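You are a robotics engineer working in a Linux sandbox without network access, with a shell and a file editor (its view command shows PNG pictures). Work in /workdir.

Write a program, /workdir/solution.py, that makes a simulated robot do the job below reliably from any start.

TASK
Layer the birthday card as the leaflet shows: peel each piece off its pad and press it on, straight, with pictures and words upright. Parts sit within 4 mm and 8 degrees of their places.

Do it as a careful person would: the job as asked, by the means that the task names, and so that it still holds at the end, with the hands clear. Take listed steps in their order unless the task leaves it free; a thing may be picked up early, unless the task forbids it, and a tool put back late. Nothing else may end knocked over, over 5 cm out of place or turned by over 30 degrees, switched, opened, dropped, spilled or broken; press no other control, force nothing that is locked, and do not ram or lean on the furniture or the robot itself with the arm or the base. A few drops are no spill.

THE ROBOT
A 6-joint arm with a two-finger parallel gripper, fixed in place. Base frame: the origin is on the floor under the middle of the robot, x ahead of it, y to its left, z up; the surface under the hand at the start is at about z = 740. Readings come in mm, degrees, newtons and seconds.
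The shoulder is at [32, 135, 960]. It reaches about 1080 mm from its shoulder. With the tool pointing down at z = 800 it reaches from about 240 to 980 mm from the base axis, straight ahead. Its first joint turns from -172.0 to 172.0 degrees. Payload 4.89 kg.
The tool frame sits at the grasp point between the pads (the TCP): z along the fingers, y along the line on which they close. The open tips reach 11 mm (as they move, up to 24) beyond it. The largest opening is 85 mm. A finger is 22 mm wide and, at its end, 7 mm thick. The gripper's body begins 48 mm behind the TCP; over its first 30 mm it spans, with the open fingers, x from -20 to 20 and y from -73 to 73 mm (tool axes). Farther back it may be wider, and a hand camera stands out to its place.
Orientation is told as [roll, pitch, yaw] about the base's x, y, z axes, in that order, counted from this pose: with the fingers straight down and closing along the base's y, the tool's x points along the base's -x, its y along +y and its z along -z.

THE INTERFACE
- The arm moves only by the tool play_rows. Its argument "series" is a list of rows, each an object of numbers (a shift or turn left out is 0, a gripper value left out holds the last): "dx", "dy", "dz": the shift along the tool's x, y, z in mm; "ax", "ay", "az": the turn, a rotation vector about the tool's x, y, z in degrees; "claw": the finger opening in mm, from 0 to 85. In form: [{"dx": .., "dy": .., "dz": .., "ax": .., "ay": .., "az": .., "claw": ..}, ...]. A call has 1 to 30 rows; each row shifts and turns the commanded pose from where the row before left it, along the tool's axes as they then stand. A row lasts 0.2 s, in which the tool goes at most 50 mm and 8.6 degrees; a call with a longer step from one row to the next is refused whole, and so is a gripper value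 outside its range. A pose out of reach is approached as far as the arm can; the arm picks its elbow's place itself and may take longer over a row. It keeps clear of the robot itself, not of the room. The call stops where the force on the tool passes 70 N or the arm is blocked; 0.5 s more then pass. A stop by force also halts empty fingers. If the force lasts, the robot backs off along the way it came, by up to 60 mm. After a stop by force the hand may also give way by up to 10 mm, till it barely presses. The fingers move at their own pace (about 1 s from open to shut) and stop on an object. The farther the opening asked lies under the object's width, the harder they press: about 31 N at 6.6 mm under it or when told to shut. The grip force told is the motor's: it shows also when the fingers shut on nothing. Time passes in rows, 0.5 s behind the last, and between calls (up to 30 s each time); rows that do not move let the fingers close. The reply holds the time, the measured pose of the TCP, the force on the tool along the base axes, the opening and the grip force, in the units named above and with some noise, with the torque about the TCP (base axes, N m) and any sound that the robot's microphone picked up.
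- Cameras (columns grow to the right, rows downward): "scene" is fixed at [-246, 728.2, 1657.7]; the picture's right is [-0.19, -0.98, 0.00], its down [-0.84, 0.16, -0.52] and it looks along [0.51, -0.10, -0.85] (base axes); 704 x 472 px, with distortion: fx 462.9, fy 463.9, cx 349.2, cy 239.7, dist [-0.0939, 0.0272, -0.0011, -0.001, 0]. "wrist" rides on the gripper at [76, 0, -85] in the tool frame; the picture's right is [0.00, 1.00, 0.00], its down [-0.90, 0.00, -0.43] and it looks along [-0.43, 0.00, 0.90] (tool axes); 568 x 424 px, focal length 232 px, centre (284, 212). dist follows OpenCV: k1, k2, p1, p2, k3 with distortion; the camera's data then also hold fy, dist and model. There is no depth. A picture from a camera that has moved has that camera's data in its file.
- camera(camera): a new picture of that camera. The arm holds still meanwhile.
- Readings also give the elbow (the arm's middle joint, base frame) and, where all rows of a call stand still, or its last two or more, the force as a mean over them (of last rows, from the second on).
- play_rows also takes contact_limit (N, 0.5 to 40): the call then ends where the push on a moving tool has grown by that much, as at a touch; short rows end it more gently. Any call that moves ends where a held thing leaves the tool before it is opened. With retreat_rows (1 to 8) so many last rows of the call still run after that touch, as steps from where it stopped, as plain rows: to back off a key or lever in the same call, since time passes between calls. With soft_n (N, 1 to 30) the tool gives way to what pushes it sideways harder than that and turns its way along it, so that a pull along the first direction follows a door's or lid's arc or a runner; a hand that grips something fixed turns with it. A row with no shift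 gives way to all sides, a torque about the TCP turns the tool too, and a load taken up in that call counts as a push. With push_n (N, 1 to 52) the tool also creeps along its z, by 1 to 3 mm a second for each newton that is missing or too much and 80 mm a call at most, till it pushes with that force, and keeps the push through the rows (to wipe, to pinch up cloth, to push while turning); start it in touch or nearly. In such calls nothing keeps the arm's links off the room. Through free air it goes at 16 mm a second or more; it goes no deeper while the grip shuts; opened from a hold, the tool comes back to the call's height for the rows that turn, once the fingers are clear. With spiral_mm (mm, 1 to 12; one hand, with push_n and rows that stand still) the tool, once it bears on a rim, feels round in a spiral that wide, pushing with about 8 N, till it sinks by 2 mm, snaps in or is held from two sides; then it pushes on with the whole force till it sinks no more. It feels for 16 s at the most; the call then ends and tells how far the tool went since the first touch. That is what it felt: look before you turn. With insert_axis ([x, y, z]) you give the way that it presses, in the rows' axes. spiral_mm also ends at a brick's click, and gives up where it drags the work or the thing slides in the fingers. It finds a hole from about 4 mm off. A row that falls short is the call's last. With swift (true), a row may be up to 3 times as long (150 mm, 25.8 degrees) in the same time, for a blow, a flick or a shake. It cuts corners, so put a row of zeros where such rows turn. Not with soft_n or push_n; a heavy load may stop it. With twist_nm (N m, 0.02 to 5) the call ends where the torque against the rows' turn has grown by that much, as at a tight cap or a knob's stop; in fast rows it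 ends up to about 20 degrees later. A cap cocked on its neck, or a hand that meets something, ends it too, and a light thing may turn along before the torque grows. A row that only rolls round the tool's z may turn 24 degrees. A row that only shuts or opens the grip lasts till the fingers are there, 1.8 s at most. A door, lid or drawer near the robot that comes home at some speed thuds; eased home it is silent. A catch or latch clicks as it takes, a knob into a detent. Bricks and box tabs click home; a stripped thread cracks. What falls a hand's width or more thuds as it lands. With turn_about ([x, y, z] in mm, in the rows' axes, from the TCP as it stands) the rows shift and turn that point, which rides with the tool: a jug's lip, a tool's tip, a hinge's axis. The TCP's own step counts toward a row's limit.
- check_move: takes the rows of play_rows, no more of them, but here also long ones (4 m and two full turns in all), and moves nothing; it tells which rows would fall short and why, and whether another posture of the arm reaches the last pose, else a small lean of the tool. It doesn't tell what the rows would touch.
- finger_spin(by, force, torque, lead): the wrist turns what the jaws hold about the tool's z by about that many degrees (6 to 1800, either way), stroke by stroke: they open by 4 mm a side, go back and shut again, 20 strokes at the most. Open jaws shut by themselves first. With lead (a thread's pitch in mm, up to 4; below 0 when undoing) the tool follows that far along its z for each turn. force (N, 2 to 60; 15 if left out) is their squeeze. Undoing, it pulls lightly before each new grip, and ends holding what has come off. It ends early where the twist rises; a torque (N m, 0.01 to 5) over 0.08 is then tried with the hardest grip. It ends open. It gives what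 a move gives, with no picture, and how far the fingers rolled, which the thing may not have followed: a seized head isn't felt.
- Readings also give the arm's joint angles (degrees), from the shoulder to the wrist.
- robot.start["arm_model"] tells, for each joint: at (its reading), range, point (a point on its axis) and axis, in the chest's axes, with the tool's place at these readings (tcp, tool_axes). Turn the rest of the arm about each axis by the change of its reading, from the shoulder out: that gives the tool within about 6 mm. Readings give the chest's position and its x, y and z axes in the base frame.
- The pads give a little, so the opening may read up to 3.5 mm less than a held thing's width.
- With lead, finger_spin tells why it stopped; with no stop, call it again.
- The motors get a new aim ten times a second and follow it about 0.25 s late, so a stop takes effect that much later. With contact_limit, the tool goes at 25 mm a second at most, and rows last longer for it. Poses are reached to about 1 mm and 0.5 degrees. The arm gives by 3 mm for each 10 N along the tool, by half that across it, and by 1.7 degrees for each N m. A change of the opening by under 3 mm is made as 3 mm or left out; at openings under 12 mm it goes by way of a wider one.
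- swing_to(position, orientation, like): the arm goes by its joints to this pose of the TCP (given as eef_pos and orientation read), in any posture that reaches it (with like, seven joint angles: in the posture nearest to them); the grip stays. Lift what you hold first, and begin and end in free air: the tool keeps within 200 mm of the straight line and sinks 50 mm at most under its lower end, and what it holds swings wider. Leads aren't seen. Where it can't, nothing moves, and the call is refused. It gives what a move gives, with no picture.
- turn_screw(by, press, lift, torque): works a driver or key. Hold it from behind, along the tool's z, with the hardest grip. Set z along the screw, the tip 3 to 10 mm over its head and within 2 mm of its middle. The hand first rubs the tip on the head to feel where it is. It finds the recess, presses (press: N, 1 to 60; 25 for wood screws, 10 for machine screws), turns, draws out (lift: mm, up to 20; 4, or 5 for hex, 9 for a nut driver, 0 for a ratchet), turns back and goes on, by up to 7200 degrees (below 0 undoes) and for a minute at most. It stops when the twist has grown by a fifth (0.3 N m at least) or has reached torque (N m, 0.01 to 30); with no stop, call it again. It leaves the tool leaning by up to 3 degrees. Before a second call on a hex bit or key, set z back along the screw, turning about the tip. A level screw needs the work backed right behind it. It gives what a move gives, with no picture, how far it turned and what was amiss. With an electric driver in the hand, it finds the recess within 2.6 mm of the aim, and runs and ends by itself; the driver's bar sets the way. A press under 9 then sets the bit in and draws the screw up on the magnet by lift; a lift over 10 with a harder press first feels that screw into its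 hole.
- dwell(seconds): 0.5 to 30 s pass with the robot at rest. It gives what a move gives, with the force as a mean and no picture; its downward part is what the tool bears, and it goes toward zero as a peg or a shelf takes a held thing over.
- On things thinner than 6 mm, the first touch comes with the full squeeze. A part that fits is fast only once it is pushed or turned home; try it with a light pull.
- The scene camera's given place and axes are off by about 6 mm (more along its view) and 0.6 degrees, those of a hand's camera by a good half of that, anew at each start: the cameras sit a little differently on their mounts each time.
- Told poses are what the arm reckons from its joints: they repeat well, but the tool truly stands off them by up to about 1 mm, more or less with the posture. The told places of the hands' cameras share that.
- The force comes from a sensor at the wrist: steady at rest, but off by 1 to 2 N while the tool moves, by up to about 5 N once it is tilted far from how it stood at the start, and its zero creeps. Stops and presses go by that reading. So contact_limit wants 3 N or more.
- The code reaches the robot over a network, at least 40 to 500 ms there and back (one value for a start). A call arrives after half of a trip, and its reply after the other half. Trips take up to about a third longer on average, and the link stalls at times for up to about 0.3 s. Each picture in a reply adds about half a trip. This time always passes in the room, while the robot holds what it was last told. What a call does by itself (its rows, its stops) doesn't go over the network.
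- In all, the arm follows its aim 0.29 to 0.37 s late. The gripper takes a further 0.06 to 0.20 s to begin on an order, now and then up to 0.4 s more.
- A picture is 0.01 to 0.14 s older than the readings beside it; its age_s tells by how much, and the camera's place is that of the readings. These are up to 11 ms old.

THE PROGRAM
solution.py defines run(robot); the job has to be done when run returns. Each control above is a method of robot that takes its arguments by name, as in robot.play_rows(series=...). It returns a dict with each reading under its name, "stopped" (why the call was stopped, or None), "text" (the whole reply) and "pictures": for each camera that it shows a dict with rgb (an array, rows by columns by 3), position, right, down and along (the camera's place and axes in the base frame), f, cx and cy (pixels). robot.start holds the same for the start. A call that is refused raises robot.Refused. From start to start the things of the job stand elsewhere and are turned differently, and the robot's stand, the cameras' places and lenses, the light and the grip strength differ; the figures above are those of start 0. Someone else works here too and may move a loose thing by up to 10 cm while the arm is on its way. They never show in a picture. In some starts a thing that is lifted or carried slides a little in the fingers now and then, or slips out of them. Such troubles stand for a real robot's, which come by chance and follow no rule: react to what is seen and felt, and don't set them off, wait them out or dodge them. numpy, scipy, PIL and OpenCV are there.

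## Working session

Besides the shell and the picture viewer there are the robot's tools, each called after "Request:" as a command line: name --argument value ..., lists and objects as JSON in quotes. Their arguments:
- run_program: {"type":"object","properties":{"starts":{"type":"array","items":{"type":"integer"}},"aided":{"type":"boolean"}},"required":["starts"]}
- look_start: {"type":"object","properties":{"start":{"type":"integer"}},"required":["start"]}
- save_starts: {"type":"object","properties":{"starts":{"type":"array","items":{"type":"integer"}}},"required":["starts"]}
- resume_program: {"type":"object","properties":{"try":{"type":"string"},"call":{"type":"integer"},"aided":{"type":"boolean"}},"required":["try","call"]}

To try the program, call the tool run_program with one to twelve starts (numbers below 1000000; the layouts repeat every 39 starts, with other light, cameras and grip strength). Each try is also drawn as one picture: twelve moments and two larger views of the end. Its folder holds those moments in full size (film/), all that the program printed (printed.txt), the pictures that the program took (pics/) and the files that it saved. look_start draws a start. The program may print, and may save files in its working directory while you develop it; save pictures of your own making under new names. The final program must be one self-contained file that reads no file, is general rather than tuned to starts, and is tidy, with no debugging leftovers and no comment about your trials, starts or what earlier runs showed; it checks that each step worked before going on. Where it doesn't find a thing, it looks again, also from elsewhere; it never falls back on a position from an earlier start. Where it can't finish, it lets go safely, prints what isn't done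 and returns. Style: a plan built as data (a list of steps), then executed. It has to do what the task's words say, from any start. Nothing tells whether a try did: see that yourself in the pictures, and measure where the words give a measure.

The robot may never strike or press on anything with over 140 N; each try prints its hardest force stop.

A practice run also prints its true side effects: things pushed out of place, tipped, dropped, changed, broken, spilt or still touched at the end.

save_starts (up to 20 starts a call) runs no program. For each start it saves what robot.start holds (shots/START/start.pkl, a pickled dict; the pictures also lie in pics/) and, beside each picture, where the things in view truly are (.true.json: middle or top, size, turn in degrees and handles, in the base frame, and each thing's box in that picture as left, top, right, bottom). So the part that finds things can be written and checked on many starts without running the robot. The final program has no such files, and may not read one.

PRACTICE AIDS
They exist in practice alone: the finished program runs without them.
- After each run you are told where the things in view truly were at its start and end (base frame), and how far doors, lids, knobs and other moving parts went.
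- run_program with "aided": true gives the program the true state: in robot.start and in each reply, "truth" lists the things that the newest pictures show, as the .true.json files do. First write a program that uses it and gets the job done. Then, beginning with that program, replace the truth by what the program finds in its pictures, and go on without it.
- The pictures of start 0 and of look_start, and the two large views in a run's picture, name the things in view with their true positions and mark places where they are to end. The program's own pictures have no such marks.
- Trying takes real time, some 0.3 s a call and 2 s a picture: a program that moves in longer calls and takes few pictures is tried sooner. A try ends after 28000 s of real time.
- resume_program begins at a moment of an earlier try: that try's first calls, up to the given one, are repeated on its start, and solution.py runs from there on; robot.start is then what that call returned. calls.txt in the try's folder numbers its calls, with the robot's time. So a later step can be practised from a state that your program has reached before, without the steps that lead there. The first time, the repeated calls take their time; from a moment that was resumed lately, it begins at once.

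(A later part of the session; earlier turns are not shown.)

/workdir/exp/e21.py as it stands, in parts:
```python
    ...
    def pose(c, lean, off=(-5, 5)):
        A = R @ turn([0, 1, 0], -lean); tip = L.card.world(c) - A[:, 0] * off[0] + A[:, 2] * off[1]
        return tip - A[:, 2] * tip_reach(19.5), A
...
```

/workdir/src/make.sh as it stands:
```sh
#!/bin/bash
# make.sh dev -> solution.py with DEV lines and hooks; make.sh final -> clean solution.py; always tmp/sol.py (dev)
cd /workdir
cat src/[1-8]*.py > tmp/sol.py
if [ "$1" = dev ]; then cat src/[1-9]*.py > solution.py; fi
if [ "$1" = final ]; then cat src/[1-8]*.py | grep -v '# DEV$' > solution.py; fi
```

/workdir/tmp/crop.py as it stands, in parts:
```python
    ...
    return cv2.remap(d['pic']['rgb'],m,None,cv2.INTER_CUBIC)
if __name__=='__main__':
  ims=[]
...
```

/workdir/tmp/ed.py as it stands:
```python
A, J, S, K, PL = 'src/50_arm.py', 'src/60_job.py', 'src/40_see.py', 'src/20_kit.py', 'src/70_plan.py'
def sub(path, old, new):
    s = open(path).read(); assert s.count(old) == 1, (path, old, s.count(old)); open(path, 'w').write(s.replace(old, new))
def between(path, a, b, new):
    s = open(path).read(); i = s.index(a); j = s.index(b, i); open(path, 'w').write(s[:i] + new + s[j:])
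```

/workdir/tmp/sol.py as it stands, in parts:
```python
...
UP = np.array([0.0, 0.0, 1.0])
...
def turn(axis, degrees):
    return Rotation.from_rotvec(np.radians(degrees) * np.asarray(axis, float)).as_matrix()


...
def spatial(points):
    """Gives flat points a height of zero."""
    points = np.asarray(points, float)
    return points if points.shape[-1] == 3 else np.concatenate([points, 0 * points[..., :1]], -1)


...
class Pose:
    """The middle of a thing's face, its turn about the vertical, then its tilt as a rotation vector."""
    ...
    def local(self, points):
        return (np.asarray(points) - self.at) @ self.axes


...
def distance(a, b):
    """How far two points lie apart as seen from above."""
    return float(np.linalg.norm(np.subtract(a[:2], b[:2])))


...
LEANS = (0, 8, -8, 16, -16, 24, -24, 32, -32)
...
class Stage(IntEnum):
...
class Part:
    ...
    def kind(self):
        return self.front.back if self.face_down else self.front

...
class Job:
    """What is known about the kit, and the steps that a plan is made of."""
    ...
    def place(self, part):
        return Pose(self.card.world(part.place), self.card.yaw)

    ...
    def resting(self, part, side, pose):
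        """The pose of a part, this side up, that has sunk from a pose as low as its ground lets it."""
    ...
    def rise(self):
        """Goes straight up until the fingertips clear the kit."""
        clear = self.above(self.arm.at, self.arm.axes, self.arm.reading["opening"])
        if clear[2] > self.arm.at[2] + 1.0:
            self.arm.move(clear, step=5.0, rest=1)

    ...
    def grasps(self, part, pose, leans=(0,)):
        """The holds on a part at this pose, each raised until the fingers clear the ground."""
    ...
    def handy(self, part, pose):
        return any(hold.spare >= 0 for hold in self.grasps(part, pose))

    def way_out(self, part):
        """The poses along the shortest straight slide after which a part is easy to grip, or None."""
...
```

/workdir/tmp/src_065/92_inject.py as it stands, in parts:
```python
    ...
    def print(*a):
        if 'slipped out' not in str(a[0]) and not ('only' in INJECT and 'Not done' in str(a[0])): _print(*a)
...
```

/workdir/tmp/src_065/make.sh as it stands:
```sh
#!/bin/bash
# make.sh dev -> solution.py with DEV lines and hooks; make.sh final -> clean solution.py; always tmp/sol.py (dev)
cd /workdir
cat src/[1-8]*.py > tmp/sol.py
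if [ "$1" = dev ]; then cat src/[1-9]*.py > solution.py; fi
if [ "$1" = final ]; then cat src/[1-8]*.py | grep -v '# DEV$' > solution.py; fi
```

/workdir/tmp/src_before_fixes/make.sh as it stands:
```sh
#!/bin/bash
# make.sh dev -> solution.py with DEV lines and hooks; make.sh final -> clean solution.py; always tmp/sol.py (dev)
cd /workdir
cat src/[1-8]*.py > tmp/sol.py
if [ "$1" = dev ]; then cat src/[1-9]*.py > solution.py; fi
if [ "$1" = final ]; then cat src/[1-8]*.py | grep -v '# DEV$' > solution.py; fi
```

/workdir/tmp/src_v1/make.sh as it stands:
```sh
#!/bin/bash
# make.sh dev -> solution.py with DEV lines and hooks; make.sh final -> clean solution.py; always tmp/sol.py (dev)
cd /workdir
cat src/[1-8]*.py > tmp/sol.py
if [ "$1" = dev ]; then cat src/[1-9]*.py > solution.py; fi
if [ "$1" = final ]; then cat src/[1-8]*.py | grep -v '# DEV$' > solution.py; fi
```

View /workdir/tmp/a.png

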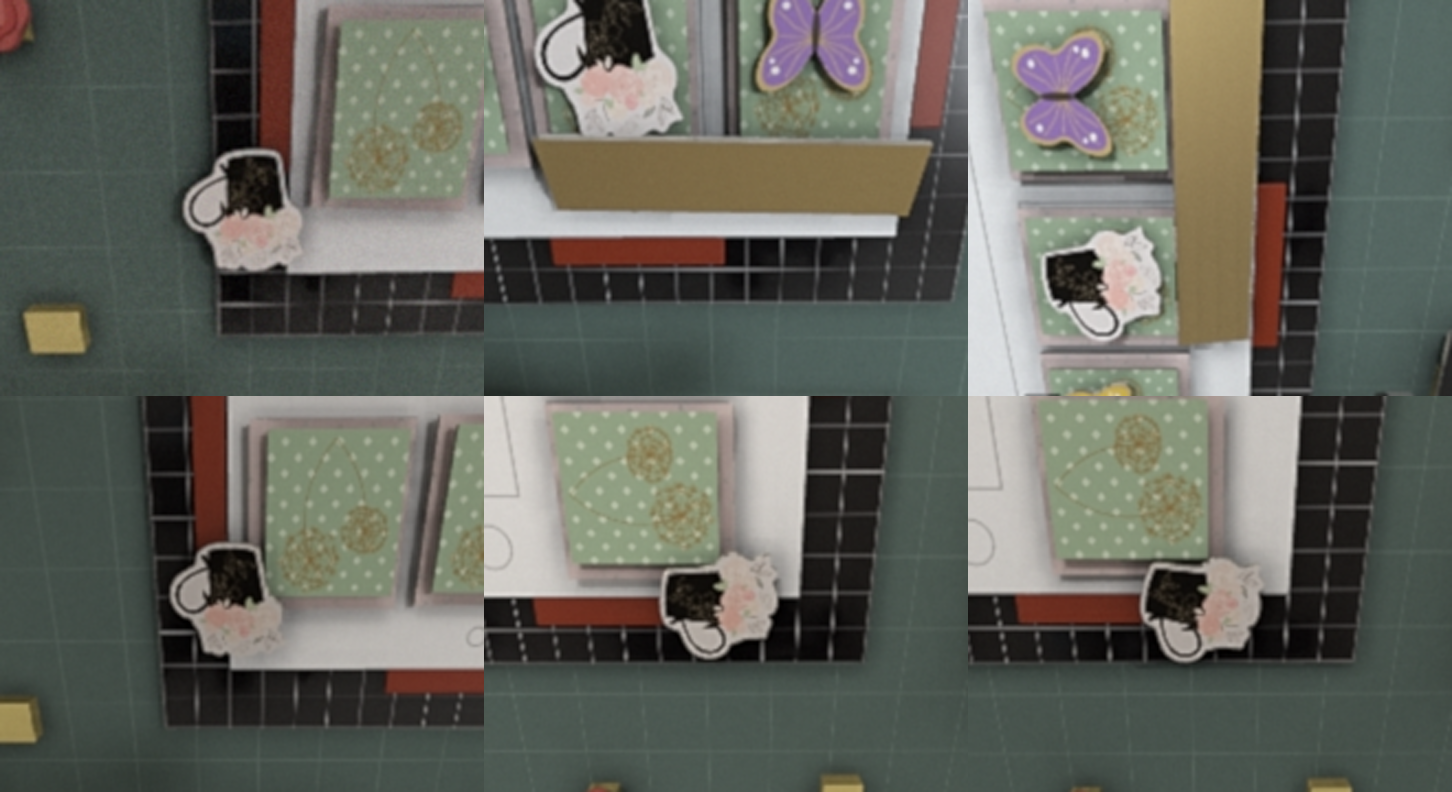

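```bash
cd /workdir && cat > tmp/t_case.py <<'E'
import sys,time; sys.path.insert(0,'tmp')
from sol import *
class R: start=dict(eef_pos=[500,200,1000],orientation=[0,0,0])
SRC=[(-175,-15),(-257,-15),(-339,-15),(-175,85),(-257,85),(-339,85),(175,85),(255,85),(335,85),(-75,145),(75,145),(315,-15),(175,-15),(235,-15)]
def world(n,yaw=-45):
    j=Job(R()); j.card=Pose(np.array([250,600,761.]),yaw)
    for i,p in enumerate(j.parts):
        p.pose=p.pad=Pose(j.card.world([*SRC[i],3+p.kind.face]),yaw)
        if i<n: p.pose=j.place(p); p.stage=Stage.DONE
    return j
def put(j,i,x,y,yaw):
    p=j.parts[i]; p.pose=j.resting(p,p.kind,Pose(j.card.world([x,y]),j.card.yaw+yaw)); return p
if __name__=='__main__':
  for i,x,y,yaw in [(7,104.5,41.8,0),(7,89.6,38.6,-1),(7,92.4,35.2,-9),(7,94.2,33.2,-17),(9,-42.9,45.9,-4.4),(9,-34.8,50.3,0)]:
    j=world(i); p=put(j,i,x,y,yaw); w=j.way_out(p)
    print(i,x,y,'slope',round(p.pose.slope),'best',round(max(h.spare for h in j.grasps(p,p.pose)),1),w and j.card.local(w[-1].at).round())
  j=world(7); p=put(j,7,145,20,0); print('open', max(h.spare for h in j.grasps(p,p.pose)))
E
python3 tmp/t_case.py
```

```text
7 104.5 41.8 slope 5 best -1.6 None
7 89.6 38.6 slope 19 best -1.9 None
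7 92.4 35.2 slope 11 best -3.4 None
7 94.2 33.2 slope 11 best -3.2 None
9 -42.9 45.9 slope 24 best 1.5 None
9 -34.8 50.3 slope 10 best -2.3 None
open 0.33333333333330994
```

```bash
cd /workdir && grep -n -A12 "def resting" tmp/src_065/60_job.py; grep -n "tilt" src/[1-7]*.py
```

```text
113:    def resting(self, part, side, pose):
114-        """The pose of a part, this side up, that has sunk from a pose as low as its ground lets it."""
115-        points = side.cover()
116-        ground = self.ground(Pose(pose.at, pose.yaw).world(points), part)
117-        *rise, level = linprog(UP, -(spatial(points) + UP), -ground, bounds=(None, None)).x
118-        slope = np.hypot(*rise) + 1e-9
119-        tilt = np.array([rise[1], -rise[0], 0.0]) / slope * np.degrees(np.arcsin(min(slope, 0.6)))
120-        return Pose(np.r_[pose.at[:2], level + side.face], pose.yaw, tuple(tilt))
121-
122-    def on_card(self, part):
123-        return within(self.card.local(part.pose.world(part.kind.cover())), CARD_SIZE).any()
124-
125-    def topmost(self, part):
src/30_geom.py:28:    """The middle of a thing's face, its turn about the vertical, then its tilt as a rotation vector."""
src/30_geom.py:31:    tilt: tuple = (0.0, 0.0, 0.0)
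src/30_geom.py:35:        return turn(self.tilt, 1.0) @ turn(UP, self.yaw)
src/30_geom.py:39:        return np.linalg.norm(self.tilt)
src/40_see.py:141:    shift and tilt of the camera's mount, those are fitted too, and the views keep that mount.
src/40_see.py:218:            best = (float(score[peak]), Pose(points[peak], near.yaw + yaw, near.tilt))
src/60_job.py:126:        tilt = np.array([rise[1], -rise[0], 0.0]) / slope * np.degrees(np.arcsin(min(slope, 0.6)))
src/60_job.py:127:        return Pose(np.r_[pose.at[:2], level + side.face], pose.yaw, tuple(tilt))
src/60_job.py:313:        """Matches a part's side near a guess, and again at the height and tilt that it must have there."""
src/60_job.py:318:            if np.allclose(rest.at, pose.at, atol=0.7) and np.allclose(rest.tilt, pose.tilt, atol=3):
src/60_job.py:365:                    DEBUG['log']('hold', (hold.spare, hold.at, hold.width, hold.opening), 'tilt', pose.slope)  # DEV
```

```bash
cd /workdir && python3 - <<'E'
import sys; sys.path.insert(0,'tmp')
from ed import *
sub(J,"""        tilt = np.array([rise[1], -rise[0], 0.0]) / slope * np.degrees(np.arcsin(min(slope, 0.6)))
""","""        hinge = turn(UP, pose.yaw - 90) @ spatial(rise) / slope
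        tilt = hinge * np.degrees(np.arcsin(min(slope, 0.6)))
""")
E
src/make.sh dev; python3 tmp/t_case.py
cat > tmp/t_way.py <<'E'
import sys,time; sys.path.insert(0,'tmp')
from t_case import *
for i in range(14):
    j=world(i); out='';t=time.time();L=distance(SRC[i],j.parts[i].place)
    for f in np.arange(0,1,6/L):
        p=put(j,i,*np.add(SRC[i],f*(j.parts[i].place[:2]-SRC[i])),0)
        if j.handy(p,p.pose): out+='.' if p.pose.slope<3 else ',' if p.pose.slope<12 else ';'
        else:
            w=None if p.front.back else j.way_out(p); b=max(h.spare for h in j.grasps(p,p.pose,LEANS))
            out+=('d' if len(w)<9 else 'D') if w else ('o' if b>=0 else '?' if b>-1.5 else 'X')
    print(i,out,round(time.time()-t))
E
python3 tmp/t_way.py
```

```text
7 104.5 41.8 slope 5 best -0.5 [105.  58.   3.]
7 89.6 38.6 slope 19 best -3.1 [90. 75.  3.]
7 92.4 35.2 slope 11 best -2.9 [92. 75.  3.]
7 94.2 33.2 slope 11 best -3.4 [94. 73.  3.]
9 -42.9 45.9 slope 24 best -1.8 [-43.  62.   4.]
9 -34.8 50.3 slope 10 best -1.1 [-35.  58.   4.]
open 0.33333333333330994
0 ...;;;,,,,d,,.......................... 2
1 ...;;;,.,;;;.....;;;,,,,d,,................. 2
2 ...;;;,.,;;;.....;;;,,;;;.....;;;,,,,,d,,....... 1
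3 ...;;;..,d,.,d,,,,dd,,,,,................ 3
4 ...;;;...;d;;;;;;;,,..,dddd,,,;.............. 5
5 ...;;;...;d;;;;;;;,;...,,...........,ddddd,d;.... 8
6 ..;dd....dd..,,d.ddddddddd............... 4
7 ...;;d...dddd;;;......,dddddddd.............. 3
8 ..;dd.....dddd;d....................ddddD.dD;.... 3
9 ..dd...dddd,,,...dddD.......Dddddd 14
10 ..d....dddd.,.....ddd,......XdDD.. 8
11 ..;;;;...;;o;...................,,,,,,;;oooooooXXo?... 1
12 .;;......;;.,...;???o;o;;;;............;;. 0
13 .;;.....oo;o;......o;.,oo... 0
```

Request:
run_program --starts '[13,18,22,24]' --aided true

```text
start 13: the program ran to its end; ended at 1062 s after 686 calls; force stops 0; side effects: none; picture: runs/067_start13/film.png
truly, at the start (base frame, mm): floral mat middle [145.0, 718.0, 766.0], turned -45.0 degrees; dandelion tile middle [216.0, 788.0, 766.0], turned -45.0 degrees; floral mat middle [87.0, 776.0, 766.0], turned -45.0 degrees; dandelion tile middle [158.0, 846.0, 766.0], turned -45.0 degrees; floral mat middle [29.0, 834.0, 766.0], turned -45.0 degrees; dandelion tile middle [100.0, 904.0, 766.0], turned -45.0 degrees; mug topper middle [519.0, 484.0, 766.0], turned -45.0 degrees; purple butterfly topper middle [463.0, 541.0, 766.0], turned -45.0 degrees; yellow butterfly topper middle [576.0, 428.0, 766.0], turned -45.0 degrees; champagne foil strip middle [329.0, 760.0, 766.0], turned -45.0 degrees; sentiment strip middle [435.0, 654.0, 766.0], turned -45.0 degrees; paper rose middle [392.0, 470.0, 769.0], turned -45.0 degrees; paper rose middle [435.0, 428.0, 769.0], turned -45.0 degrees; resin bow middle [491.0, 371.0, 768.0], turned -45.0 degrees
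truly, at the end (base frame, mm): floral mat middle [330.0, 576.0, 763.0], turned -43.0 degrees; dandelion tile middle [330.0, 577.0, 767.0], turned -43.0 degrees; floral mat middle [290.0, 611.0, 763.0], turned -44.0 degrees; dandelion tile middle [287.0, 612.0, 767.0], turned -44.0 degrees; floral mat middle [252.0, 656.0, 763.0], turned -45.0 degrees; dandelion tile middle [249.0, 653.0, 767.0], turned -45.0 degrees; mug topper middle [287.0, 612.0, 771.0], turned -44.0 degrees; purple butterfly topper middle [244.0, 647.0, 771.0], turned -45.0 degrees; yellow butterfly topper middle [324.0, 572.0, 771.0], turned -43.0 degrees; champagne foil strip middle [251.0, 575.0, 763.0], turned -45.0 degrees; sentiment strip middle [250.0, 576.0, 767.0], turned -45.0 degrees; paper rose middle [315.0, 537.0, 765.0], turned -41.0 degrees; paper rose middle [435.0, 428.0, 769.0], turned -45.0 degrees; resin bow middle [318.0, 641.0, 765.0], turned -45.0 degrees; penciled card blank middle [280.0, 604.0, 760.0], turned -45.0 degrees; card making board middle [318.0, 643.0, 752.0], turned -45.0 degrees
peel failed on the rose for (-73, -41): a finger came down on something
peel failed on the rose for (-73, -41): it stayed behind
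peel failed on the rose for (-73, -41): it stayed behind
peel failed on the rose for (-73, -41): the fingers didn't close on it
peel failed on the rose for (-73, -41): the fingers didn't close on it
peel failed on the rose for (-73, -41): the fingers didn't close on it
Not done: the yellow butterfly for (56, 6); the sentiment strip for (0, -41); the rose for (-73, -41); the rose for (73, -41)
end END worst [146.3 2.0] card tilt 0 [[the floral mat for (56, 12) 3.7 2.0 0 0.00] [the floral mat for (-56, 12) 5.0 0.00 0 0.00] [the dandelion tile for (56, 12) 4.5 2.0 0 0.00] [the yellow butterfly for (56, 6) 3.4 2.0 0 0.00] [the rose for (-73, -41) 146.3 0.00 0 0.00]]

start 18: the program ran to its end; ended at 1445 s after 823 calls; force stops 0; side effects: none; picture: runs/067_start18/film.png
truly, at the start (base frame, mm): floral mat middle [110.0, 753.0, 766.0], turned -45.0 degrees; dandelion tile middle [180.0, 824.0, 766.0], turned -45.0 degrees; floral mat middle [52.0, 811.0, 766.0], turned -45.0 degrees; dandelion tile middle [122.0, 882.0, 766.0], turned -45.0 degrees; floral mat middle [-6.0, 869.0, 766.0], turned -45.0 degrees; dandelion tile middle [64.0, 940.0, 766.0], turned -45.0 degrees; mug topper middle [484.0, 520.0, 766.0], turned -45.0 degrees; purple butterfly topper middle [428.0, 576.0, 766.0], turned -45.0 degrees; yellow butterfly topper middle [541.0, 463.0, 766.0], turned -45.0 degrees; champagne foil strip middle [293.0, 795.0, 766.0], turned -45.0 degrees; sentiment strip middle [400.0, 689.0, 766.0], turned -45.0 degrees; paper rose middle [357.0, 506.0, 769.0], turned -45.0 degrees; paper rose middle [400.0, 463.0, 769.0], turned -45.0 degrees; resin bow middle [456.0, 407.0, 768.0], turned -45.0 degrees; penciled card blank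 middle [244.0, 640.0, 760.0], turned -45.0 degrees; card making board middle [283.0, 679.0, 752.0], turned -45.0 degrees
truly, at the end (base frame, mm): floral mat middle [292.0, 609.0, 763.0], turned -45.0 degrees; dandelion tile middle [290.0, 609.0, 767.0], turned -45.0 degrees; floral mat middle [252.0, 650.0, 763.0], turned -45.0 degrees; dandelion tile middle [252.0, 649.0, 767.0], turned -45.0 degrees; floral mat middle [212.0, 688.0, 763.0], turned -45.0 degrees; dandelion tile middle [211.0, 689.0, 767.0], turned -45.0 degrees; mug topper middle [252.0, 649.0, 771.0], turned -46.0 degrees; purple butterfly topper middle [208.0, 684.0, 771.0], turned -45.0 degrees; yellow butterfly topper middle [287.0, 605.0, 771.0], turned -46.0 degrees; champagne foil strip middle [279.0, 759.0, 757.0], turned -47.0 degrees; sentiment strip middle [400.0, 690.0, 766.0], turned -45.0 degrees; paper rose middle [357.0, 506.0, 769.0], turned -45.0 degrees; paper rose middle [400.0, 463.0, 769.0], turned -45.0 degrees; resin bow middle [456.0, 407.0, 768.0], turned -45.0 degrees; penciled card blank middle [243.0, 640.0, 760.0], turned -45.0 degrees; card making board middle [283.0, 679.0, 752.0], turned -45.0 degrees
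unstick failed on the purple butterfly for (-56, 6): it sticks to the card
unstick failed on the purple butterfly for (-56, 6): it pulled off the dandelion tile for (0, 12)
unstick failed on the dandelion tile for (0, 12): it sticks to the card
unstick failed on the dandelion tile for (0, 12): it pulled off the floral mat for (0, 12)
peel failed on the foil strip for (0, -41): the fingers didn't close on it
peel failed on the foil strip for (0, -41): the fingers didn't close on it
peel failed on the foil strip for (0, -41): the fingers didn't close on it
peel failed on the foil strip for (0, -41): the fingers didn't close on it
peel failed on the foil strip for (0, -41): the fingers didn't close on it
peel failed on the foil strip for (0, -41): the fingers didn't close on it
Not done: the foil strip for (0, -41); the sentiment strip for (0, -41); the bow for (0, 52); the rose for (-73, -41); the rose for (73, -41)
end END worst [161.6 2.0] card tilt 0 [[the foil strip for (0, -41) 161.6 2.0 0 -6.0]]

start 22: the program ran to its end; ended at 802 s after 553 calls; force stops 0; side effects: none; picture: runs/067_start22/film.png
truly, at the start (base frame, mm): floral mat middle [110.0, 753.0, 766.0], turned -45.0 degrees; dandelion tile middle [180.0, 824.0, 766.0], turned -45.0 degrees; floral mat middle [52.0, 811.0, 766.0], turned -45.0 degrees; dandelion tile middle [122.0, 882.0, 766.0], turned -45.0 degrees; floral mat middle [-6.0, 869.0, 766.0], turned -45.0 degrees; dandelion tile middle [64.0, 940.0, 766.0], turned -45.0 degrees; mug topper middle [484.0, 520.0, 766.0], turned -45.0 degrees; purple butterfly topper middle [428.0, 576.0, 766.0], turned -45.0 degrees; yellow butterfly topper middle [541.0, 463.0, 766.0], turned -45.0 degrees; champagne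 foil strip middle [293.0, 795.0, 766.0], turned -45.0 degrees; sentiment strip middle [400.0, 689.0, 766.0], turned -45.0 degrees; paper rose middle [357.0, 506.0, 769.0], turned -45.0 degrees; paper rose middle [400.0, 463.0, 769.0], turned -45.0 degrees; resin bow middle [456.0, 407.0, 768.0], turned -45.0 degrees; penciled card blank middle [244.0, 640.0, 760.0], turned -45.0 degrees; card making board middle [283.0, 679.0, 752.0], turned -45.0 degrees
truly, at the end (base frame, mm): floral mat middle [292.0, 609.0, 763.0], turned -46.0 degrees; dandelion tile middle [292.0, 609.0, 767.0], turned -46.0 degrees; floral mat middle [259.0, 657.0, 763.0], turned -54.0 degrees; dandelion tile middle [78.0, 715.0, 757.0], turned -32.0 degrees; floral mat middle [214.0, 689.0, 763.0], turned -46.0 degrees; dandelion tile middle [213.0, 688.0, 767.0], turned -45.0 degrees; mug topper middle [252.0, 647.0, 767.0], turned -47.0 degrees; purple butterfly topper middle [208.0, 685.0, 771.0], turned -46.0 degrees; yellow butterfly topper middle [541.0, 463.0, 766.0], turned -45.0 degrees; champagne foil strip middle [293.0, 796.0, 766.0], turned -45.0 degrees; sentiment strip middle [400.0, 689.0, 766.0], turned -45.0 degrees; paper rose middle [357.0, 506.0, 769.0], turned -45.0 degrees; paper rose middle [400.0, 463.0, 769.0], turned -45.0 degrees; resin bow middle [456.0, 407.0, 768.0], turned -45.0 degrees; penciled card blank middle [244.0, 640.0, 760.0], turned -46.0 degrees; card making board middle [283.0, 679.0, 752.0], turned -45.0 degrees
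carry_7 SLID -0.00 -3.5
release failed on the mug for (0, 12): it doesn't lie in its place
unstick failed on the mug for (0, 12): it sticks to the card
carry_7 SLID 0.00 -10.6
release failed on the mug for (0, 12): it doesn't lie in its place
locate failed on the mug for (0, 12): it is nowhere to be seen
locate failed on the mug for (0, 12): it is nowhere to be seen
Not done: the purple butterfly for (-56, 6); the mug for (0, 12); the yellow butterfly for (56, 6); the foil strip for (0, -41); the sentiment strip for (0, -41); the bow for (0, 52); the rose for (-73, -41); the rose for (73, -41)
end END worst [55.7 8.0] card tilt 0 [[the floral mat for (0, 12) 10.8 8.0 0 0.00] [the dandelion tile for (0, 12) 55.7 0.00 0 0.00] [the mug for (0, 12) 1.5 1.0 0 -4.0]]

start 24: the program ran to its end; ended at 1283 s after 670 calls; force stops 0; side effects: none; picture: runs/067_start24/film.png
truly, at the start (base frame, mm): floral mat middle [110.0, 753.0, 766.0], turned -45.0 degrees; dandelion tile middle [180.0, 824.0, 766.0], turned -45.0 degrees; floral mat middle [52.0, 811.0, 766.0], turned -45.0 degrees; dandelion tile middle [122.0, 882.0, 766.0], turned -45.0 degrees; floral mat middle [-6.0, 869.0, 766.0], turned -45.0 degrees; dandelion tile middle [64.0, 940.0, 766.0], turned -45.0 degrees; mug topper middle [484.0, 520.0, 766.0], turned -45.0 degrees; purple butterfly topper middle [428.0, 576.0, 766.0], turned -45.0 degrees; yellow butterfly topper middle [541.0, 463.0, 766.0], turned -45.0 degrees; champagne foil strip middle [293.0, 795.0, 766.0], turned -45.0 degrees; sentiment strip middle [400.0, 689.0, 766.0], turned -45.0 degrees; paper rose middle [357.0, 506.0, 769.0], turned -45.0 degrees; paper rose middle [400.0, 463.0, 769.0], turned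 -45.0 degrees; resin bow middle [456.0, 407.0, 768.0], turned -45.0 degrees; penciled card blank middle [244.0, 640.0, 760.0], turned -45.0 degrees; card making board middle [283.0, 679.0, 752.0], turned -45.0 degrees
truly, at the end (base frame, mm): floral mat middle [292.0, 609.0, 763.0], turned -45.0 degrees; dandelion tile middle [292.0, 607.0, 767.0], turned -45.0 degrees; floral mat middle [253.0, 648.0, 763.0], turned -46.0 degrees; dandelion tile middle [253.0, 648.0, 767.0], turned -45.0 degrees; floral mat middle [213.0, 687.0, 763.0], turned -45.0 degrees; dandelion tile middle [213.0, 687.0, 767.0], turned -45.0 degrees; mug topper middle [253.0, 648.0, 771.0], turned -47.0 degrees; purple butterfly topper middle [209.0, 683.0, 771.0], turned -44.0 degrees; yellow butterfly topper middle [288.0, 604.0, 771.0], turned -45.0 degrees; champagne foil strip middle [215.0, 611.0, 763.0], turned -45.0 degrees; sentiment strip middle [389.0, 684.0, 762.0], turned -45.0 degrees; paper rose middle [357.0, 506.0, 769.0], turned -45.0 degrees; paper rose middle [400.0, 463.0, 769.0], turned -45.0 degrees; resin bow middle [456.0, 407.0, 768.0], turned -45.0 degrees; penciled card blank middle [244.0, 640.0, 760.0], turned -45.0 degrees; card making board middle [283.0, 679.0, 752.0], turned -45.0 degrees
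peel failed on the sentiment strip for (0, -41): the fingers can't get at it
peel failed on the sentiment strip for (0, -41): the fingers can't get at it
peel failed on the sentiment strip for (0, -41): the fingers can't get at it
peel failed on the sentiment strip for (0, -41): the fingers can't get at it
peel failed on the sentiment strip for (0, -41): the fingers can't get at it
peel failed on the sentiment strip for (0, -41): the fingers can't get at it
Not done: the purple butterfly for (-56, 6); the mug for (0, 12); the yellow butterfly for (56, 6); the sentiment strip for (0, -41); the bow for (0, 52); the rose for (-73, -41); the rose for (73, -41)
end END worst [188.7 2.0] card tilt 0 [[the sentiment strip for (0, -41) 188.7 0.00 37 -10.0]]
```

```bash
cd /workdir; for s in 13 18 24; do echo == $s; awk '/^drop/{b=""} {b=b"\n"$0} END{print b}' runs/067_start$s/log.txt | grep -E "^(drop|locate|hold|grip|fail|drag|stop|loose)" | head -20 | cut -c1-150; done; grep -h -E "^drag" runs/067_*/log.txt
```

```text
== 13
drop 12 [[73.5 -26.4 5.5] -0.02 12]
stop the held thing left the tool [273.8 565.9 809.0]
fail it slipped out of the fingers
locate pic 111 0.90 vs place [147.5 15.1 0.00] -0.02 vs truth [0.98 0.57 -1.5] 0.00 tilt 12
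locate pic 112 0.90 vs place [147.0 15.6 0.00] -0.02 vs truth [0.48 1.1 -1.5] 0.00 tilt 12
hold [-0.24 [0.00 9.6 22.0] 19.5 25.5] tilt 0.00
stop stopped in row 6: the force on the tool changed by as much a [320.6 541.3 791.1]
stop stopped in row 2: the force on the tool changed by as much a [320.6 541.2 791.1]
fail a finger came down on something
locate pic 114 0.92 vs place [146.8 16.0 0.00] -0.07 vs truth [0.48 0.57 0.46] 0.00 tilt 0
hold [-0.24 [6.8 -6.8 22.0] 19.5 31.5] tilt 0.00
grip 18.1 15.4
stop stopped in row 1: the held thing left the tool; the commande [313.9 524.3 787.2]
loose [-0.00 -1.0 0.00] None
fail it stayed behind
locate pic 117 0.93 vs place [145.9 16.6 0.00] 0.01 vs truth [0.89 -0.34 0.46] -1.0 tilt 0
hold [-0.24 [6.8 -6.8 22.0] 19.5 25.5] tilt 0.00
grip 17.6 15.7
stop stopped in row 3: the held thing left the tool; the commande [313.1 524.9 788.1]
loose [-0.00 -1.0 0.00] None
== 18
drop 9 [[-56.7 105.4 -5.3] -0.28 0]
stop the held thing left the tool [256.3 711.7 809.1]
fail it slipped out of the fingers
locate pic 115 0.84 vs place [-58.1 145.3 -6.0] -0.08 vs truth [-1.3 -1.1 3.3] 0.20 tilt 0
locate pic 116 0.89 vs place [-58.1 145.3 -6.0] -0.08 vs truth [-1.3 -1.1 3.3] 0.20 tilt 0
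stop stopped in row 14: the force on the tool changed by as much  [261.2 768.0 783.4]
drag [-58.1 104.3 -2.0] 0.00 [-58.1 116.3 -2.0] [-76.9 116.1 21.2] [-0.65 -2.3 4.4]
locate pic 117 0.90 vs place [-58.1 145.3 -6.0] -0.08 vs truth [-1.3 -1.1 3.3] 0.20 tilt 0
dragged [-58.1 104.3 -2.0]
stop stopped in row 14: the force on the tool changed by as much  [260.5 768.1 783.6]
drag [-58.1 104.3 -2.0] 0.00 [-58.1 116.3 -2.0] [-77.5 115.4 21.3] [-0.93 -2.0 3.9]
locate pic 118 0.93 vs place [-58.1 145.8 -6.0] -0.08 vs truth [-1.4 -0.63 3.3] 0.20 tilt 0
dragged [-58.1 104.8 -2.0]
stop stopped in row 13: the force on the tool changed by as much  [261.9 768.2 783.5]
drag [-58.1 104.8 -2.0] 0.00 [-58.1 116.8 -2.0] [-76.8 116.0 21.2] [-1.2 -1.8 4.0]
locate pic 119 0.90 vs place [-58.1 146.3 -6.0] -0.56 vs truth [-1.4 -0.13 3.3] -0.28 tilt 0
dragged [-58.1 105.3 -2.0]
hold [-1.2 [-66.7 0.00 21.4] 26 38.0] tilt 0.00
grip 19.5 0.10
fail the fingers didn't close on it
== 24
drop 10 [[69.0 134.2 -0.26] 0.31 38]
stop the held thing left the tool [350.3 667.4 810.1]
fail it slipped out of the fingers
locate pic 95 0.68 vs place [70.1 174.5 -5.1] 0.11 vs truth [1.1 -0.71 3.1] -0.20 tilt 38
locate pic 96 0.72 vs place [70.1 174.6 -5.4] 0.63 vs truth [1.1 -0.60 2.8] 0.32 tilt 38
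stop stopped in row 12: the force on the tool changed by as much  [402.8 696.1 790.0]
stop stopped in row 5: the force on the tool changed by as much a [402.8 696.1 790.0]
drag [70.1 133.6 2.6] 34.3 [70.1 125.6 -2.0] [70.1 143.8 21.2] [0.49 0.36 0.70]
locate pic 97 0.77 vs place [69.9 175.3 -4.7] 0.11 vs truth [0.95 0.05 3.6] -0.20 tilt 38
dragged [69.9 134.3 3.3]
stop stopped in row 13: the force on the tool changed by as much  [403.4 697.0 790.5]
stop stopped in row 4: the force on the tool changed by as much a [403.4 697.0 790.5]
drag [69.9 134.3 3.3] 31.8 [69.9 126.3 -2.0] [69.8 145.5 22.3] [-0.35 0.21 0.90]
locate pic 98 0.76 vs place [70.3 174.9 -4.7] 0.11 vs truth [2.1 0.37 3.6] -0.20 tilt 37
dragged [70.3 133.9 3.3]
stop stopped in row 14: the force on the tool changed by as much  [403.1 696.0 789.9]
stop stopped in row 4: the force on the tool changed by as much a [403.2 696.0 789.9]
drag [70.3 133.9 3.3] 31.8 [70.3 125.9 -2.0] [70.1 145.2 22.4] [0.07 0.21 0.30]
locate pic 99 0.77 vs place [70.2 175.0 -4.7] 0.11 vs truth [1.3 -0.19 3.6] -0.20 tilt 38
dragged [70.2 134.0 3.3]
drag [114.7 65.2 1.6] 13.2 [134.7 65.2 -2.0] [134.9 83.5 23.1] [0.07 -0.07 2.7]
dragged [116.4 65.7 1.3]
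drag [116.4 65.7 1.3] 12.6 [136.4 65.7 -2.0] [136.6 84.5 22.8] [-1.1 0.42 3.4]
dragged [116.6 65.7 1.2]
drag [116.6 65.7 1.2] 12.3 [132.6 65.7 -2.0] [132.3 84.4 23.7] [-1.2 0.35 2.3]
dragged [116.3 65.6 1.3]
drag [121.2 46.8 0.81] 8.4 [133.2 46.8 -2.0] [151.3 47.1 22.2] [-1.6 0.07 4.6]
dragged [122.3 46.6 0.64]
drag [122.3 46.6 0.64] 7.9 [130.3 46.6 0.08] [147.4 47.1 22.7] [-1.1 -0.99 4.3]
dragged [123.3 47.2 0.57]
drag [123.3 47.2 0.57] 7.9 [128.9 52.8 0.15] [147.5 51.9 23.0] [-0.42 -2.8 4.4]
dragged [122.9 47.3 0.61]
drag [88.4 37.3 7.5] 21.4 [105.3 54.3 2.6] [104.8 72.7 26.4] [-0.57 0.00 4.4]
dragged [89.3 37.8 7.3]
drag [89.3 37.8 7.3] 20.1 [89.3 77.8 2.8] [89.6 95.0 21.0] [-1.0 -2.3 4.6]
dragged [89.4 39.5 7.1]
drag [89.4 39.5 7.1] 18.7 [89.4 71.5 3.3] [89.7 89.1 21.1] [-0.78 -1.2 3.9]
dragged [89.6 40.9 6.0]
drag [-58.1 104.3 -2.0] 0.00 [-58.1 116.3 -2.0] [-76.9 116.1 21.2] [-0.65 -2.3 4.4]
dragged [-58.1 104.3 -2.0]
drag [-58.1 104.3 -2.0] 0.00 [-58.1 116.3 -2.0] [-77.5 115.4 21.3] [-0.93 -2.0 3.9]
dragged [-58.1 104.8 -2.0]
drag [-58.1 104.8 -2.0] 0.00 [-58.1 116.8 -2.0] [-76.8 116.0 21.2] [-1.2 -1.8 4.0]
dragged [-58.1 105.3 -2.0]
drag [-58.1 105.3 -2.0] 0.00 [-58.1 117.3 -2.0] [-76.8 116.5 21.2] [-0.43 -2.1 4.1]
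dragged [-58.7 105.8 -2.0]
drag [-58.7 105.8 -2.0] 0.00 [-58.7 117.8 -2.0] [-77.4 116.8 21.1] [-0.08 -2.8 5.9]
dragged [-58.3 105.8 -2.0]
drag [-58.3 105.8 -2.0] 0.00 [-58.3 117.8 -2.0] [-77.2 117.2 21.2] [-0.79 -2.3 3.9]
dragged [-58.5 105.8 -2.0]
drag [-58.4 106.3 -2.0] 0.00 [-58.4 118.3 -2.0] [-77.6 117.1 21.3] [-0.86 -2.7 5.7]
dragged [-58.6 106.8 -2.0]
drag [-58.6 106.8 -2.0] 0.00 [-64.2 112.4 -2.0] [-81.9 112.2 21.2] [0.63 -0.92 3.4]
dragged [-58.3 106.8 -2.0]
drag [-58.3 106.8 -2.0] 0.00 [-64.0 112.5 -2.0] [-82.0 112.0 21.1] [0.97 -3.1 5.8]
dragged [-58.6 107.4 -2.0]
drag [-58.6 106.9 -2.0] 0.00 [-64.2 112.5 -2.0] [-82.1 112.5 21.0] [0.98 -1.4 3.7]
dragged [-58.8 107.4 -2.0]
drag [-58.8 107.4 -2.0] 0.00 [-58.8 115.4 -2.0] [-77.7 114.6 21.4] [-1.2 -1.5 3.7]
dragged [-59.0 107.9 -2.0]
drag [-59.0 107.9 -2.0] 0.00 [-59.0 115.9 -2.0] [-77.8 115.3 21.2] [0.13 -1.6 3.6]
dragged [-58.7 107.9 -2.0]
drag [-58.7 107.4 -2.0] 0.00 [-64.3 113.1 -2.0] [-83.0 112.7 21.3] [1.5 -1.4 5.5]
dragged [-59.0 107.9 -2.0]
drag [-59.0 107.9 -2.0] 0.00 [-59.0 115.9 -2.0] [-77.8 115.3 21.3] [-0.86 -1.6 3.3]
dragged [-59.2 108.5 -2.0]
drag [-59.2 108.5 -2.0] 0.00 [-59.2 116.5 -2.0] [-78.2 115.4 21.2] [-0.16 -3.0 5.5]
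dragged [-58.9 108.4 -2.0]
drag [-58.9 108.4 -2.0] 0.00 [-58.9 116.4 -2.0] [-77.9 115.8 21.2] [0.14 -0.99 3.1]
dragged [-59.1 108.4 -2.0]
drag [-59.1 108.4 -2.0] 0.00 [-59.1 116.4 -2.0] [-78.0 115.2 21.3] [-0.02 -3.1 5.8]
dragged [-58.8 108.9 -2.0]
drag [-58.8 108.9 -2.0] 0.00 [-58.8 116.9 -2.0] [-77.5 115.9 21.0] [-0.43 -2.1 5.0]
dragged [-59.0 108.9 -2.0]
drag [-112.7 0.08 2.0] 8.6 [-124.7 0.08 0.67] [-123.8 19.2 25.1] [1.8 0.35 4.5]
dragged [-114.5 -0.06 1.8]
drag [-114.5 -0.06 1.8] 8.8 [-122.5 -0.06 1.1] [-120.8 18.9 25.6] [1.3 0.35 4.5]
dragged [-114.6 0.33 1.8]
drag [-114.6 0.33 1.8] 8.9 [-122.6 0.33 1.1] [-122.1 19.4 25.2] [1.2 0.21 4.1]
dragged [-114.8 0.25 1.7]
drag [-119.6 69.2 0.97] 8.4 [-127.6 69.2 0.34] [-126.6 88.6 25.1] [2.9 0.07 6.6]
dragged [-120.3 68.9 0.99]
drag [141.9 74.8 -2.0] 0.00 [141.9 82.8 -2.0] [141.7 99.8 20.8] [-0.07 -3.6 4.5]
dragged [142.1 74.8 -2.0]
drag [61.2 47.7 6.6] 10.4 [61.2 59.7 4.0] [61.4 77.9 27.6] [-0.28 -1.3 3.2]
dragged [61.6 48.1 6.4]
drag [61.6 48.1 6.4] 11.2 [61.6 60.1 4.0] [61.9 79.0 27.0] [-0.07 -1.3 3.7]
dragged [61.6 48.5 6.3]
drag [61.6 48.5 6.3] 11.4 [61.6 56.5 4.0] [61.3 74.3 28.0] [-0.70 -1.8 3.8]
dragged [61.2 49.4 6.2]
drag [229.6 78.5 3.1] 17.5 [217.6 78.5 -2.0] [218.0 97.5 26.2] [1.1 0.01 3.5]
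dragged [227.8 78.1 2.9]
drag [227.8 78.1 2.9] 17.5 [215.8 78.1 -2.0] [215.9 96.8 25.9] [1.3 0.29 3.5]
dragged [227.0 78.3 2.9]
drag [227.0 78.3 2.9] 17.5 [219.0 78.3 -2.0] [219.7 96.8 26.8] [0.79 -1.3 3.8]
dragged [226.7 77.9 2.8]
drag [70.1 133.6 2.6] 34.3 [70.1 125.6 -2.0] [70.1 143.8 21.2] [0.49 0.36 0.70]
dragged [69.9 134.3 3.3]
drag [69.9 134.3 3.3] 31.8 [69.9 126.3 -2.0] [69.8 145.5 22.3] [-0.35 0.21 0.90]
dragged [70.3 133.9 3.3]
drag [70.3 133.9 3.3] 31.8 [70.3 125.9 -2.0] [70.1 145.2 22.4] [0.07 0.21 0.30]
dragged [70.2 134.0 3.3]
drag [69.9 134.5 3.6] 31.8 [69.9 126.5 -2.0] [70.4 144.9 22.8] [-0.21 0.35 0.10]
dragged [70.3 134.2 3.6]
drag [70.3 134.2 3.6] 31.8 [70.3 126.2 -2.0] [70.1 145.0 21.5] [-0.07 -0.07 2.8]
dragged [69.7 134.2 3.3]
drag [69.7 134.2 3.3] 31.8 [69.7 126.2 -2.0] [69.3 145.2 22.1] [0.14 -0.14 2.6]
dragged [70.1 133.8 3.3]
drag [69.8 134.3 3.6] 31.8 [69.8 126.3 -2.0] [70.1 144.8 21.8] [-0.50 0.07 0.50]
dragged [70.2 134.4 3.6]
drag [70.2 134.4 3.6] 31.8 [70.2 126.4 -2.0] [70.0 145.5 22.0] [0.14 0.00 0.50]
dragged [70.1 134.0 3.6]
drag [70.1 134.0 3.6] 31.8 [70.1 126.0 -2.0] [70.2 145.4 22.1] [0.00 -0.28 0.40]
dragged [70.0 134.1 3.3]
drag [70.2 134.2 3.3] 31.8 [70.2 126.2 -2.0] [70.8 145.1 22.6] [-0.00 0.42 -0.20]
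dragged [70.1 133.7 3.4]
drag [70.1 133.7 3.4] 34.3 [70.1 125.7 -2.0] [69.8 144.3 21.5] [0.14 -0.14 0.00]
dragged [70.1 134.2 3.3]
drag [70.1 134.2 3.3] 31.8 [70.1 126.2 -2.0] [69.8 145.6 22.2] [0.85 0.15 1.6]
dragged [69.7 134.0 3.1]
drag [70.4 134.0 3.3] 31.8 [70.4 126.0 -2.0] [70.3 145.0 22.1] [0.21 0.64 0.10]
dragged [70.3 134.1 3.6]
drag [70.3 134.1 3.6] 31.8 [70.3 126.1 -2.0] [70.4 145.2 22.0] [-0.43 0.42 0.60]
dragged [69.9 134.0 3.1]
drag [69.9 134.0 3.1] 34.3 [69.9 126.0 -2.0] [69.7 144.8 21.6] [0.21 0.21 0.40]
dragged [70.2 134.1 3.6]
drag [69.9 134.0 3.3] 31.8 [69.9 126.0 -2.0] [69.5 144.5 21.6] [0.00 -0.14 2.5]
dragged [70.3 134.2 3.6]
drag [70.3 134.2 3.6] 31.8 [70.3 126.2 -2.0] [69.6 145.9 22.6] [0.07 -0.07 -0.20]
dragged [70.2 134.3 3.6]
drag [70.2 134.3 3.6] 31.8 [70.2 126.3 -2.0] [70.0 145.3 22.3] [-0.35 -0.21 0.60]
dragged [70.1 134.4 3.6]
```

```bash
cd /workdir && awk '/^drop/{b=""} {b=b"\n"$0} END{print b}' runs/067_start22/log.txt | grep -vE "^(card|--|sight)" | head -50 | cut -c1-150; echo; grep -E "^(drop|check|laid|drag |loose)" runs/067_start13/log.txt | cut -c1-130 | head -50
```

```text
drop 7 [[154.1 55.4 -5.2] 0.07 0]
stop the held thing left the tool [352.4 592.9 807.8]
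fail it slipped out of the fingers
locate pic 68 0.67 vs place [154.1 44.1 -14.0] -0.51 vs truth [0.00 0.66 3.2] -0.58 tilt 0
locate pic 69 0.68 vs place [154.6 44.6 -14.0] 0.67 vs truth [0.50 1.2 3.2] 0.60 tilt 0
hold [0.33 [0.00 0.00 18.0] 39 51.0] tilt 0.00
grip 38.4 17.1
hand pic 70 0.53 vs place [-0.16 1.1 15.4] -3.4 vs truth [0.64 -0.63 3.6] 2.5 tilt 0
SLID -0.00 -3.5
stop stopped in row 8: the force on the tool changed by as much a [253.4 648.8 792.9]
lower [0.03 0.55 0.70]
laid pic 71 0.51 vs place [-0.50 2.5 0.00] -1.2 vs truth [0.38 1.4 3.2] 0.74 tilt 0
check pic 72 0.58 vs place [-0.50 2.5 0.00] -1.2 vs truth [0.32 1.2 3.2] 0.75 tilt 0
fail it doesn't lie in its place
locate pic 73 0.58 vs place [-0.52 2.1 0.00] -1.2 vs truth [0.30 0.82 3.2] 0.73 tilt 0
hold [0.33 [0.00 0.00 18.0] 39 51.0] tilt 0.00
grip 38.4 19.8
loose [0.00 1.00 0.00] [-0.40 0.34 5.4]
fail it sticks to the card
locate pic 76 0.59 vs place [-0.76 9.4 0.00] -1.2 vs truth [0.31 0.75 3.2] 0.73 tilt 0
hold [0.33 [0.00 0.00 18.0] 39 51.0] tilt 0.00
grip 39.5 19.2
loose [-0.00 1.00 0.00] [-0.67 0.38 -0.12]
stop stopped in row 7: the held thing left the tool; the commande [87.0 730.7 787.8]
fail it slipped out of the fingers
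locate pic 79 0.61 vs place [-175.1 -64.7 -14.0] -4.7 vs truth [1.8 1.3 -0.84] 2.3 tilt 0
hold [0.33 [0.00 0.00 18.0] 39 51.0] tilt 0.00
grip 37.6 16.6
hand pic 80 0.46 vs place [1.1 -2.5 15.4] -10.1 vs truth [0.70 0.07 3.6] 1.3 tilt 0
SLID 0.00 -10.6
stop stopped in row 12: the force on the tool changed by as much  [254.1 649.2 788.4]
lower [0.55 0.09 -3.8]
laid pic 81 0.38 vs place [1.5 -2.0 0.00] 1.2 vs truth [1.1 0.45 7.2] 2.5 tilt 0
check pic 82 0.40 vs place [-2.5 0.00 0.00] -4.7 vs truth [-2.7 2.2 7.2] -3.4 tilt 0
fail it doesn't lie in its place
locate pic 83 0.42 vs place [-0.19 0.41 0.00] 1.2 vs truth [-0.40 2.6 7.2] 2.5 tilt 0
locate pic 85 0.42 vs place [-2.5 0.44 0.00] -5.9 vs truth [-2.4 2.6 7.2] -4.5 tilt 0
locate pic 89 0.42 vs place [-2.6 0.26 0.00] -5.9 vs truth [-2.5 2.4 7.2] -4.6 tilt 0
locate pic 90 0.41 vs place [-0.38 0.42 0.00] 1.2 vs truth [-0.30 2.6 7.2] 2.5 tilt 0
locate pic 91 0.41 vs place [-0.14 0.46 0.00] 1.2 vs truth [-0.06 2.6 7.2] 2.5 tilt 0
locate pic 100 0.41 vs place [-0.66 0.63 0.00] 1.2 vs truth [-0.58 2.8 7.2] 2.5 tilt 0
locate pic 101 0.40 vs place [-0.13 0.64 0.00] 1.2 vs truth [-0.05 2.8 7.2] 2.5 tilt 0
fail it is nowhere to be seen
locate pic 102 0.43 vs place [-0.48 0.94 0.00] 1.2 vs truth [-0.40 3.1 7.2] 2.5 tilt 0
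locate pic 103 0.41 vs place [0.05 -0.05 0.00] 1.2 vs truth [0.12 2.1 7.2] 2.5 tilt 0
locate pic 105 0.41 vs place [-2.5 0.15 0.00] -6.0 vs truth [-2.4 2.1 7.2] -4.5 tilt 0
locate pic 109 0.43 vs place [-0.66 0.66 0.00] 1.2 vs truth [-0.60 2.6 7.2] 2.6 tilt 0
locate pic 110 0.41 vs place [-0.15 0.17 0.00] 1.2 vs truth [-0.09 2.1 7.2] 2.6 tilt 0
locate pic 111 0.41 vs place [-0.32 0.90 0.00] 1.2 vs truth [-0.26 2.8 7.2] 2.6 tilt 0

drop 0 [[-50.4 0.39 1.5] 0.04 0]
loose [0.00 1.0 0.00] [-0.56 0.52 -0.17]
laid pic 15 0.80 vs place [-0.50 0.50 0.00] 0.00 vs truth [0.89 0.49 2.5] -0.17 tilt 0
check pic 17 0.81 vs place [-0.50 0.50 0.00] 0.00 vs truth [0.62 0.36 2.5] -0.13 tilt 0
drop 1 [[-225.1 -12.5 0.54] -0.87 12]
laid pic 22 0.85 vs place [2.0 -0.00 0.00] 0.00 vs truth [1.0 0.15 2.5] -0.06 tilt 0
check pic 24 0.83 vs place [2.5 0.00 0.00] 0.00 vs truth [1.2 -0.32 2.5] -0.09 tilt 0
drop 2 [[-277.3 -10.8 3.5] 0.09 18]
laid pic 29 0.81 vs place [-0.50 0.50 0.00] 0.00 vs truth [1.4 0.25 2.5] -0.04 tilt 0
check pic 31 0.80 vs place [0.00 0.50 0.00] 0.00 vs truth [1.7 0.03 2.5] -0.04 tilt 0
drop 3 [[-122.1 68.3 -1.5] 0.04 9]
laid pic 36 0.85 vs place [-1.0 1.00 0.00] 0.00 vs truth [1.0 0.24 2.5] -0.12 tilt 0
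check pic 38 0.89 vs place [-0.50 1.00 0.00] 0.00 vs truth [0.54 -0.28 2.5] -0.06 tilt 0
drop 4 [[-198.2 68.1 1.5] -0.94 17]
laid pic 43 0.78 vs place [-0.50 0.50 0.00] 0.90 vs truth [0.77 0.89 2.5] -0.14 tilt 0
check pic 45 0.85 vs place [-0.50 0.50 0.00] 0.90 vs truth [1.1 0.82 2.5] -0.06 tilt 0
drop 5 [[-93.5 23.1 3.5] -0.04 11]
loose [-0.00 1.00 0.00] None
laid pic 52 0.85 vs place [-0.50 0.50 0.00] 0.00 vs truth [0.87 0.58 2.5] -0.01 tilt 0
check pic 54 0.86 vs place [-0.50 0.50 0.00] 0.00 vs truth [1.1 0.41 2.5] 0.01 tilt 0
drop 6 [[113.6 64.4 -0.46] -0.01 0]
drag [114.7 65.2 1.6] 13.2 [134.7 65.2 -2.0] [134.9 83.5 23.1] [0.07 -0.07 2.7]
drag [116.4 65.7 1.3] 12.6 [136.4 65.7 -2.0] [136.6 84.5 22.8] [-1.1 0.42 3.4]
drag [116.6 65.7 1.2] 12.3 [132.6 65.7 -2.0] [132.3 84.4 23.7] [-1.2 0.35 2.3]
laid pic 65 0.67 vs place [0.50 -0.50 0.00] -1.5 vs truth [0.52 0.59 2.5] -1.5 tilt 0
check pic 67 0.69 vs place [1.00 -0.50 0.00] 0.00 vs truth [1.0 0.58 2.5] -0.06 tilt 0
drop 7 [[120.0 46.8 -1.5] -0.94 9]
drag [121.2 46.8 0.81] 8.4 [133.2 46.8 -2.0] [151.3 47.1 22.2] [-1.6 0.07 4.6]
drag [122.3 46.6 0.64] 7.9 [130.3 46.6 0.08] [147.4 47.1 22.7] [-1.1 -0.99 4.3]
drag [123.3 47.2 0.57] 7.9 [128.9 52.8 0.15] [147.5 51.9 23.0] [-0.42 -2.8 4.4]
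laid pic 75 0.66 vs place [-0.50 0.00 0.00] 1.2 vs truth [0.73 0.02 2.5] 1.1 tilt 0
check pic 77 0.61 vs place [-0.50 -0.00 0.00] 1.2 vs truth [0.73 -0.02 2.5] 1.1 tilt 0
drop 8 [[209.4 50.4 -4.5] -4.9 0]
laid pic 82 0.80 vs place [-1.5 0.50 0.00] 0.00 vs truth [0.57 0.14 2.5] -0.06 tilt 0
check pic 84 0.83 vs place [-1.00 1.00 0.00] 0.00 vs truth [1.4 0.62 2.5] -0.03 tilt 0
drop 9 [[-49.7 81.3 0.54] -2.0 6]
laid pic 89 0.98 vs place [-0.50 0.00 0.00] -0.48 vs truth [0.59 0.64 2.5] -0.49 tilt 0
check pic 91 0.95 vs place [0.00 0.00 0.00] 0.00 vs truth [0.97 0.47 2.5] -0.02 tilt 0
drop 10 [[64.7 123.3 -4.5] 0.02 0]
laid pic 96 0.69 vs place [-3.0 1.00 0.00] 0.00 vs truth [-1.3 0.87 2.5] 0.03 tilt 0
check pic 97 0.71 vs place [-1.00 1.00 0.00] 0.52 vs truth [1.0 0.85 2.5] 0.53 tilt 0
check pic 99 0.72 vs place [-0.50 1.0 0.00] 0.52 vs truth [1.3 0.77 2.5] 0.51 tilt 0
drop 11 [[88.7 35.6 7.5] 1.0 18]
loose [0.00 1.0 0.00] [0.00 -0.44 -0.18]
laid pic 105 0.76 vs place [0.00 0.00 0.00] 0.00 vs truth [0.38 0.33 0.96] -0.01 tilt 0
check pic 109 0.75 vs place [0.50 0.00 0.00] 0.00 vs truth [0.50 0.62 0.96] 0.02 tilt 0
drop 12 [[73.5 -26.4 5.5] -0.02 12]
loose [-0.00 -1.0 0.00] None
loose [-0.00 -1.0 0.00] None
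```

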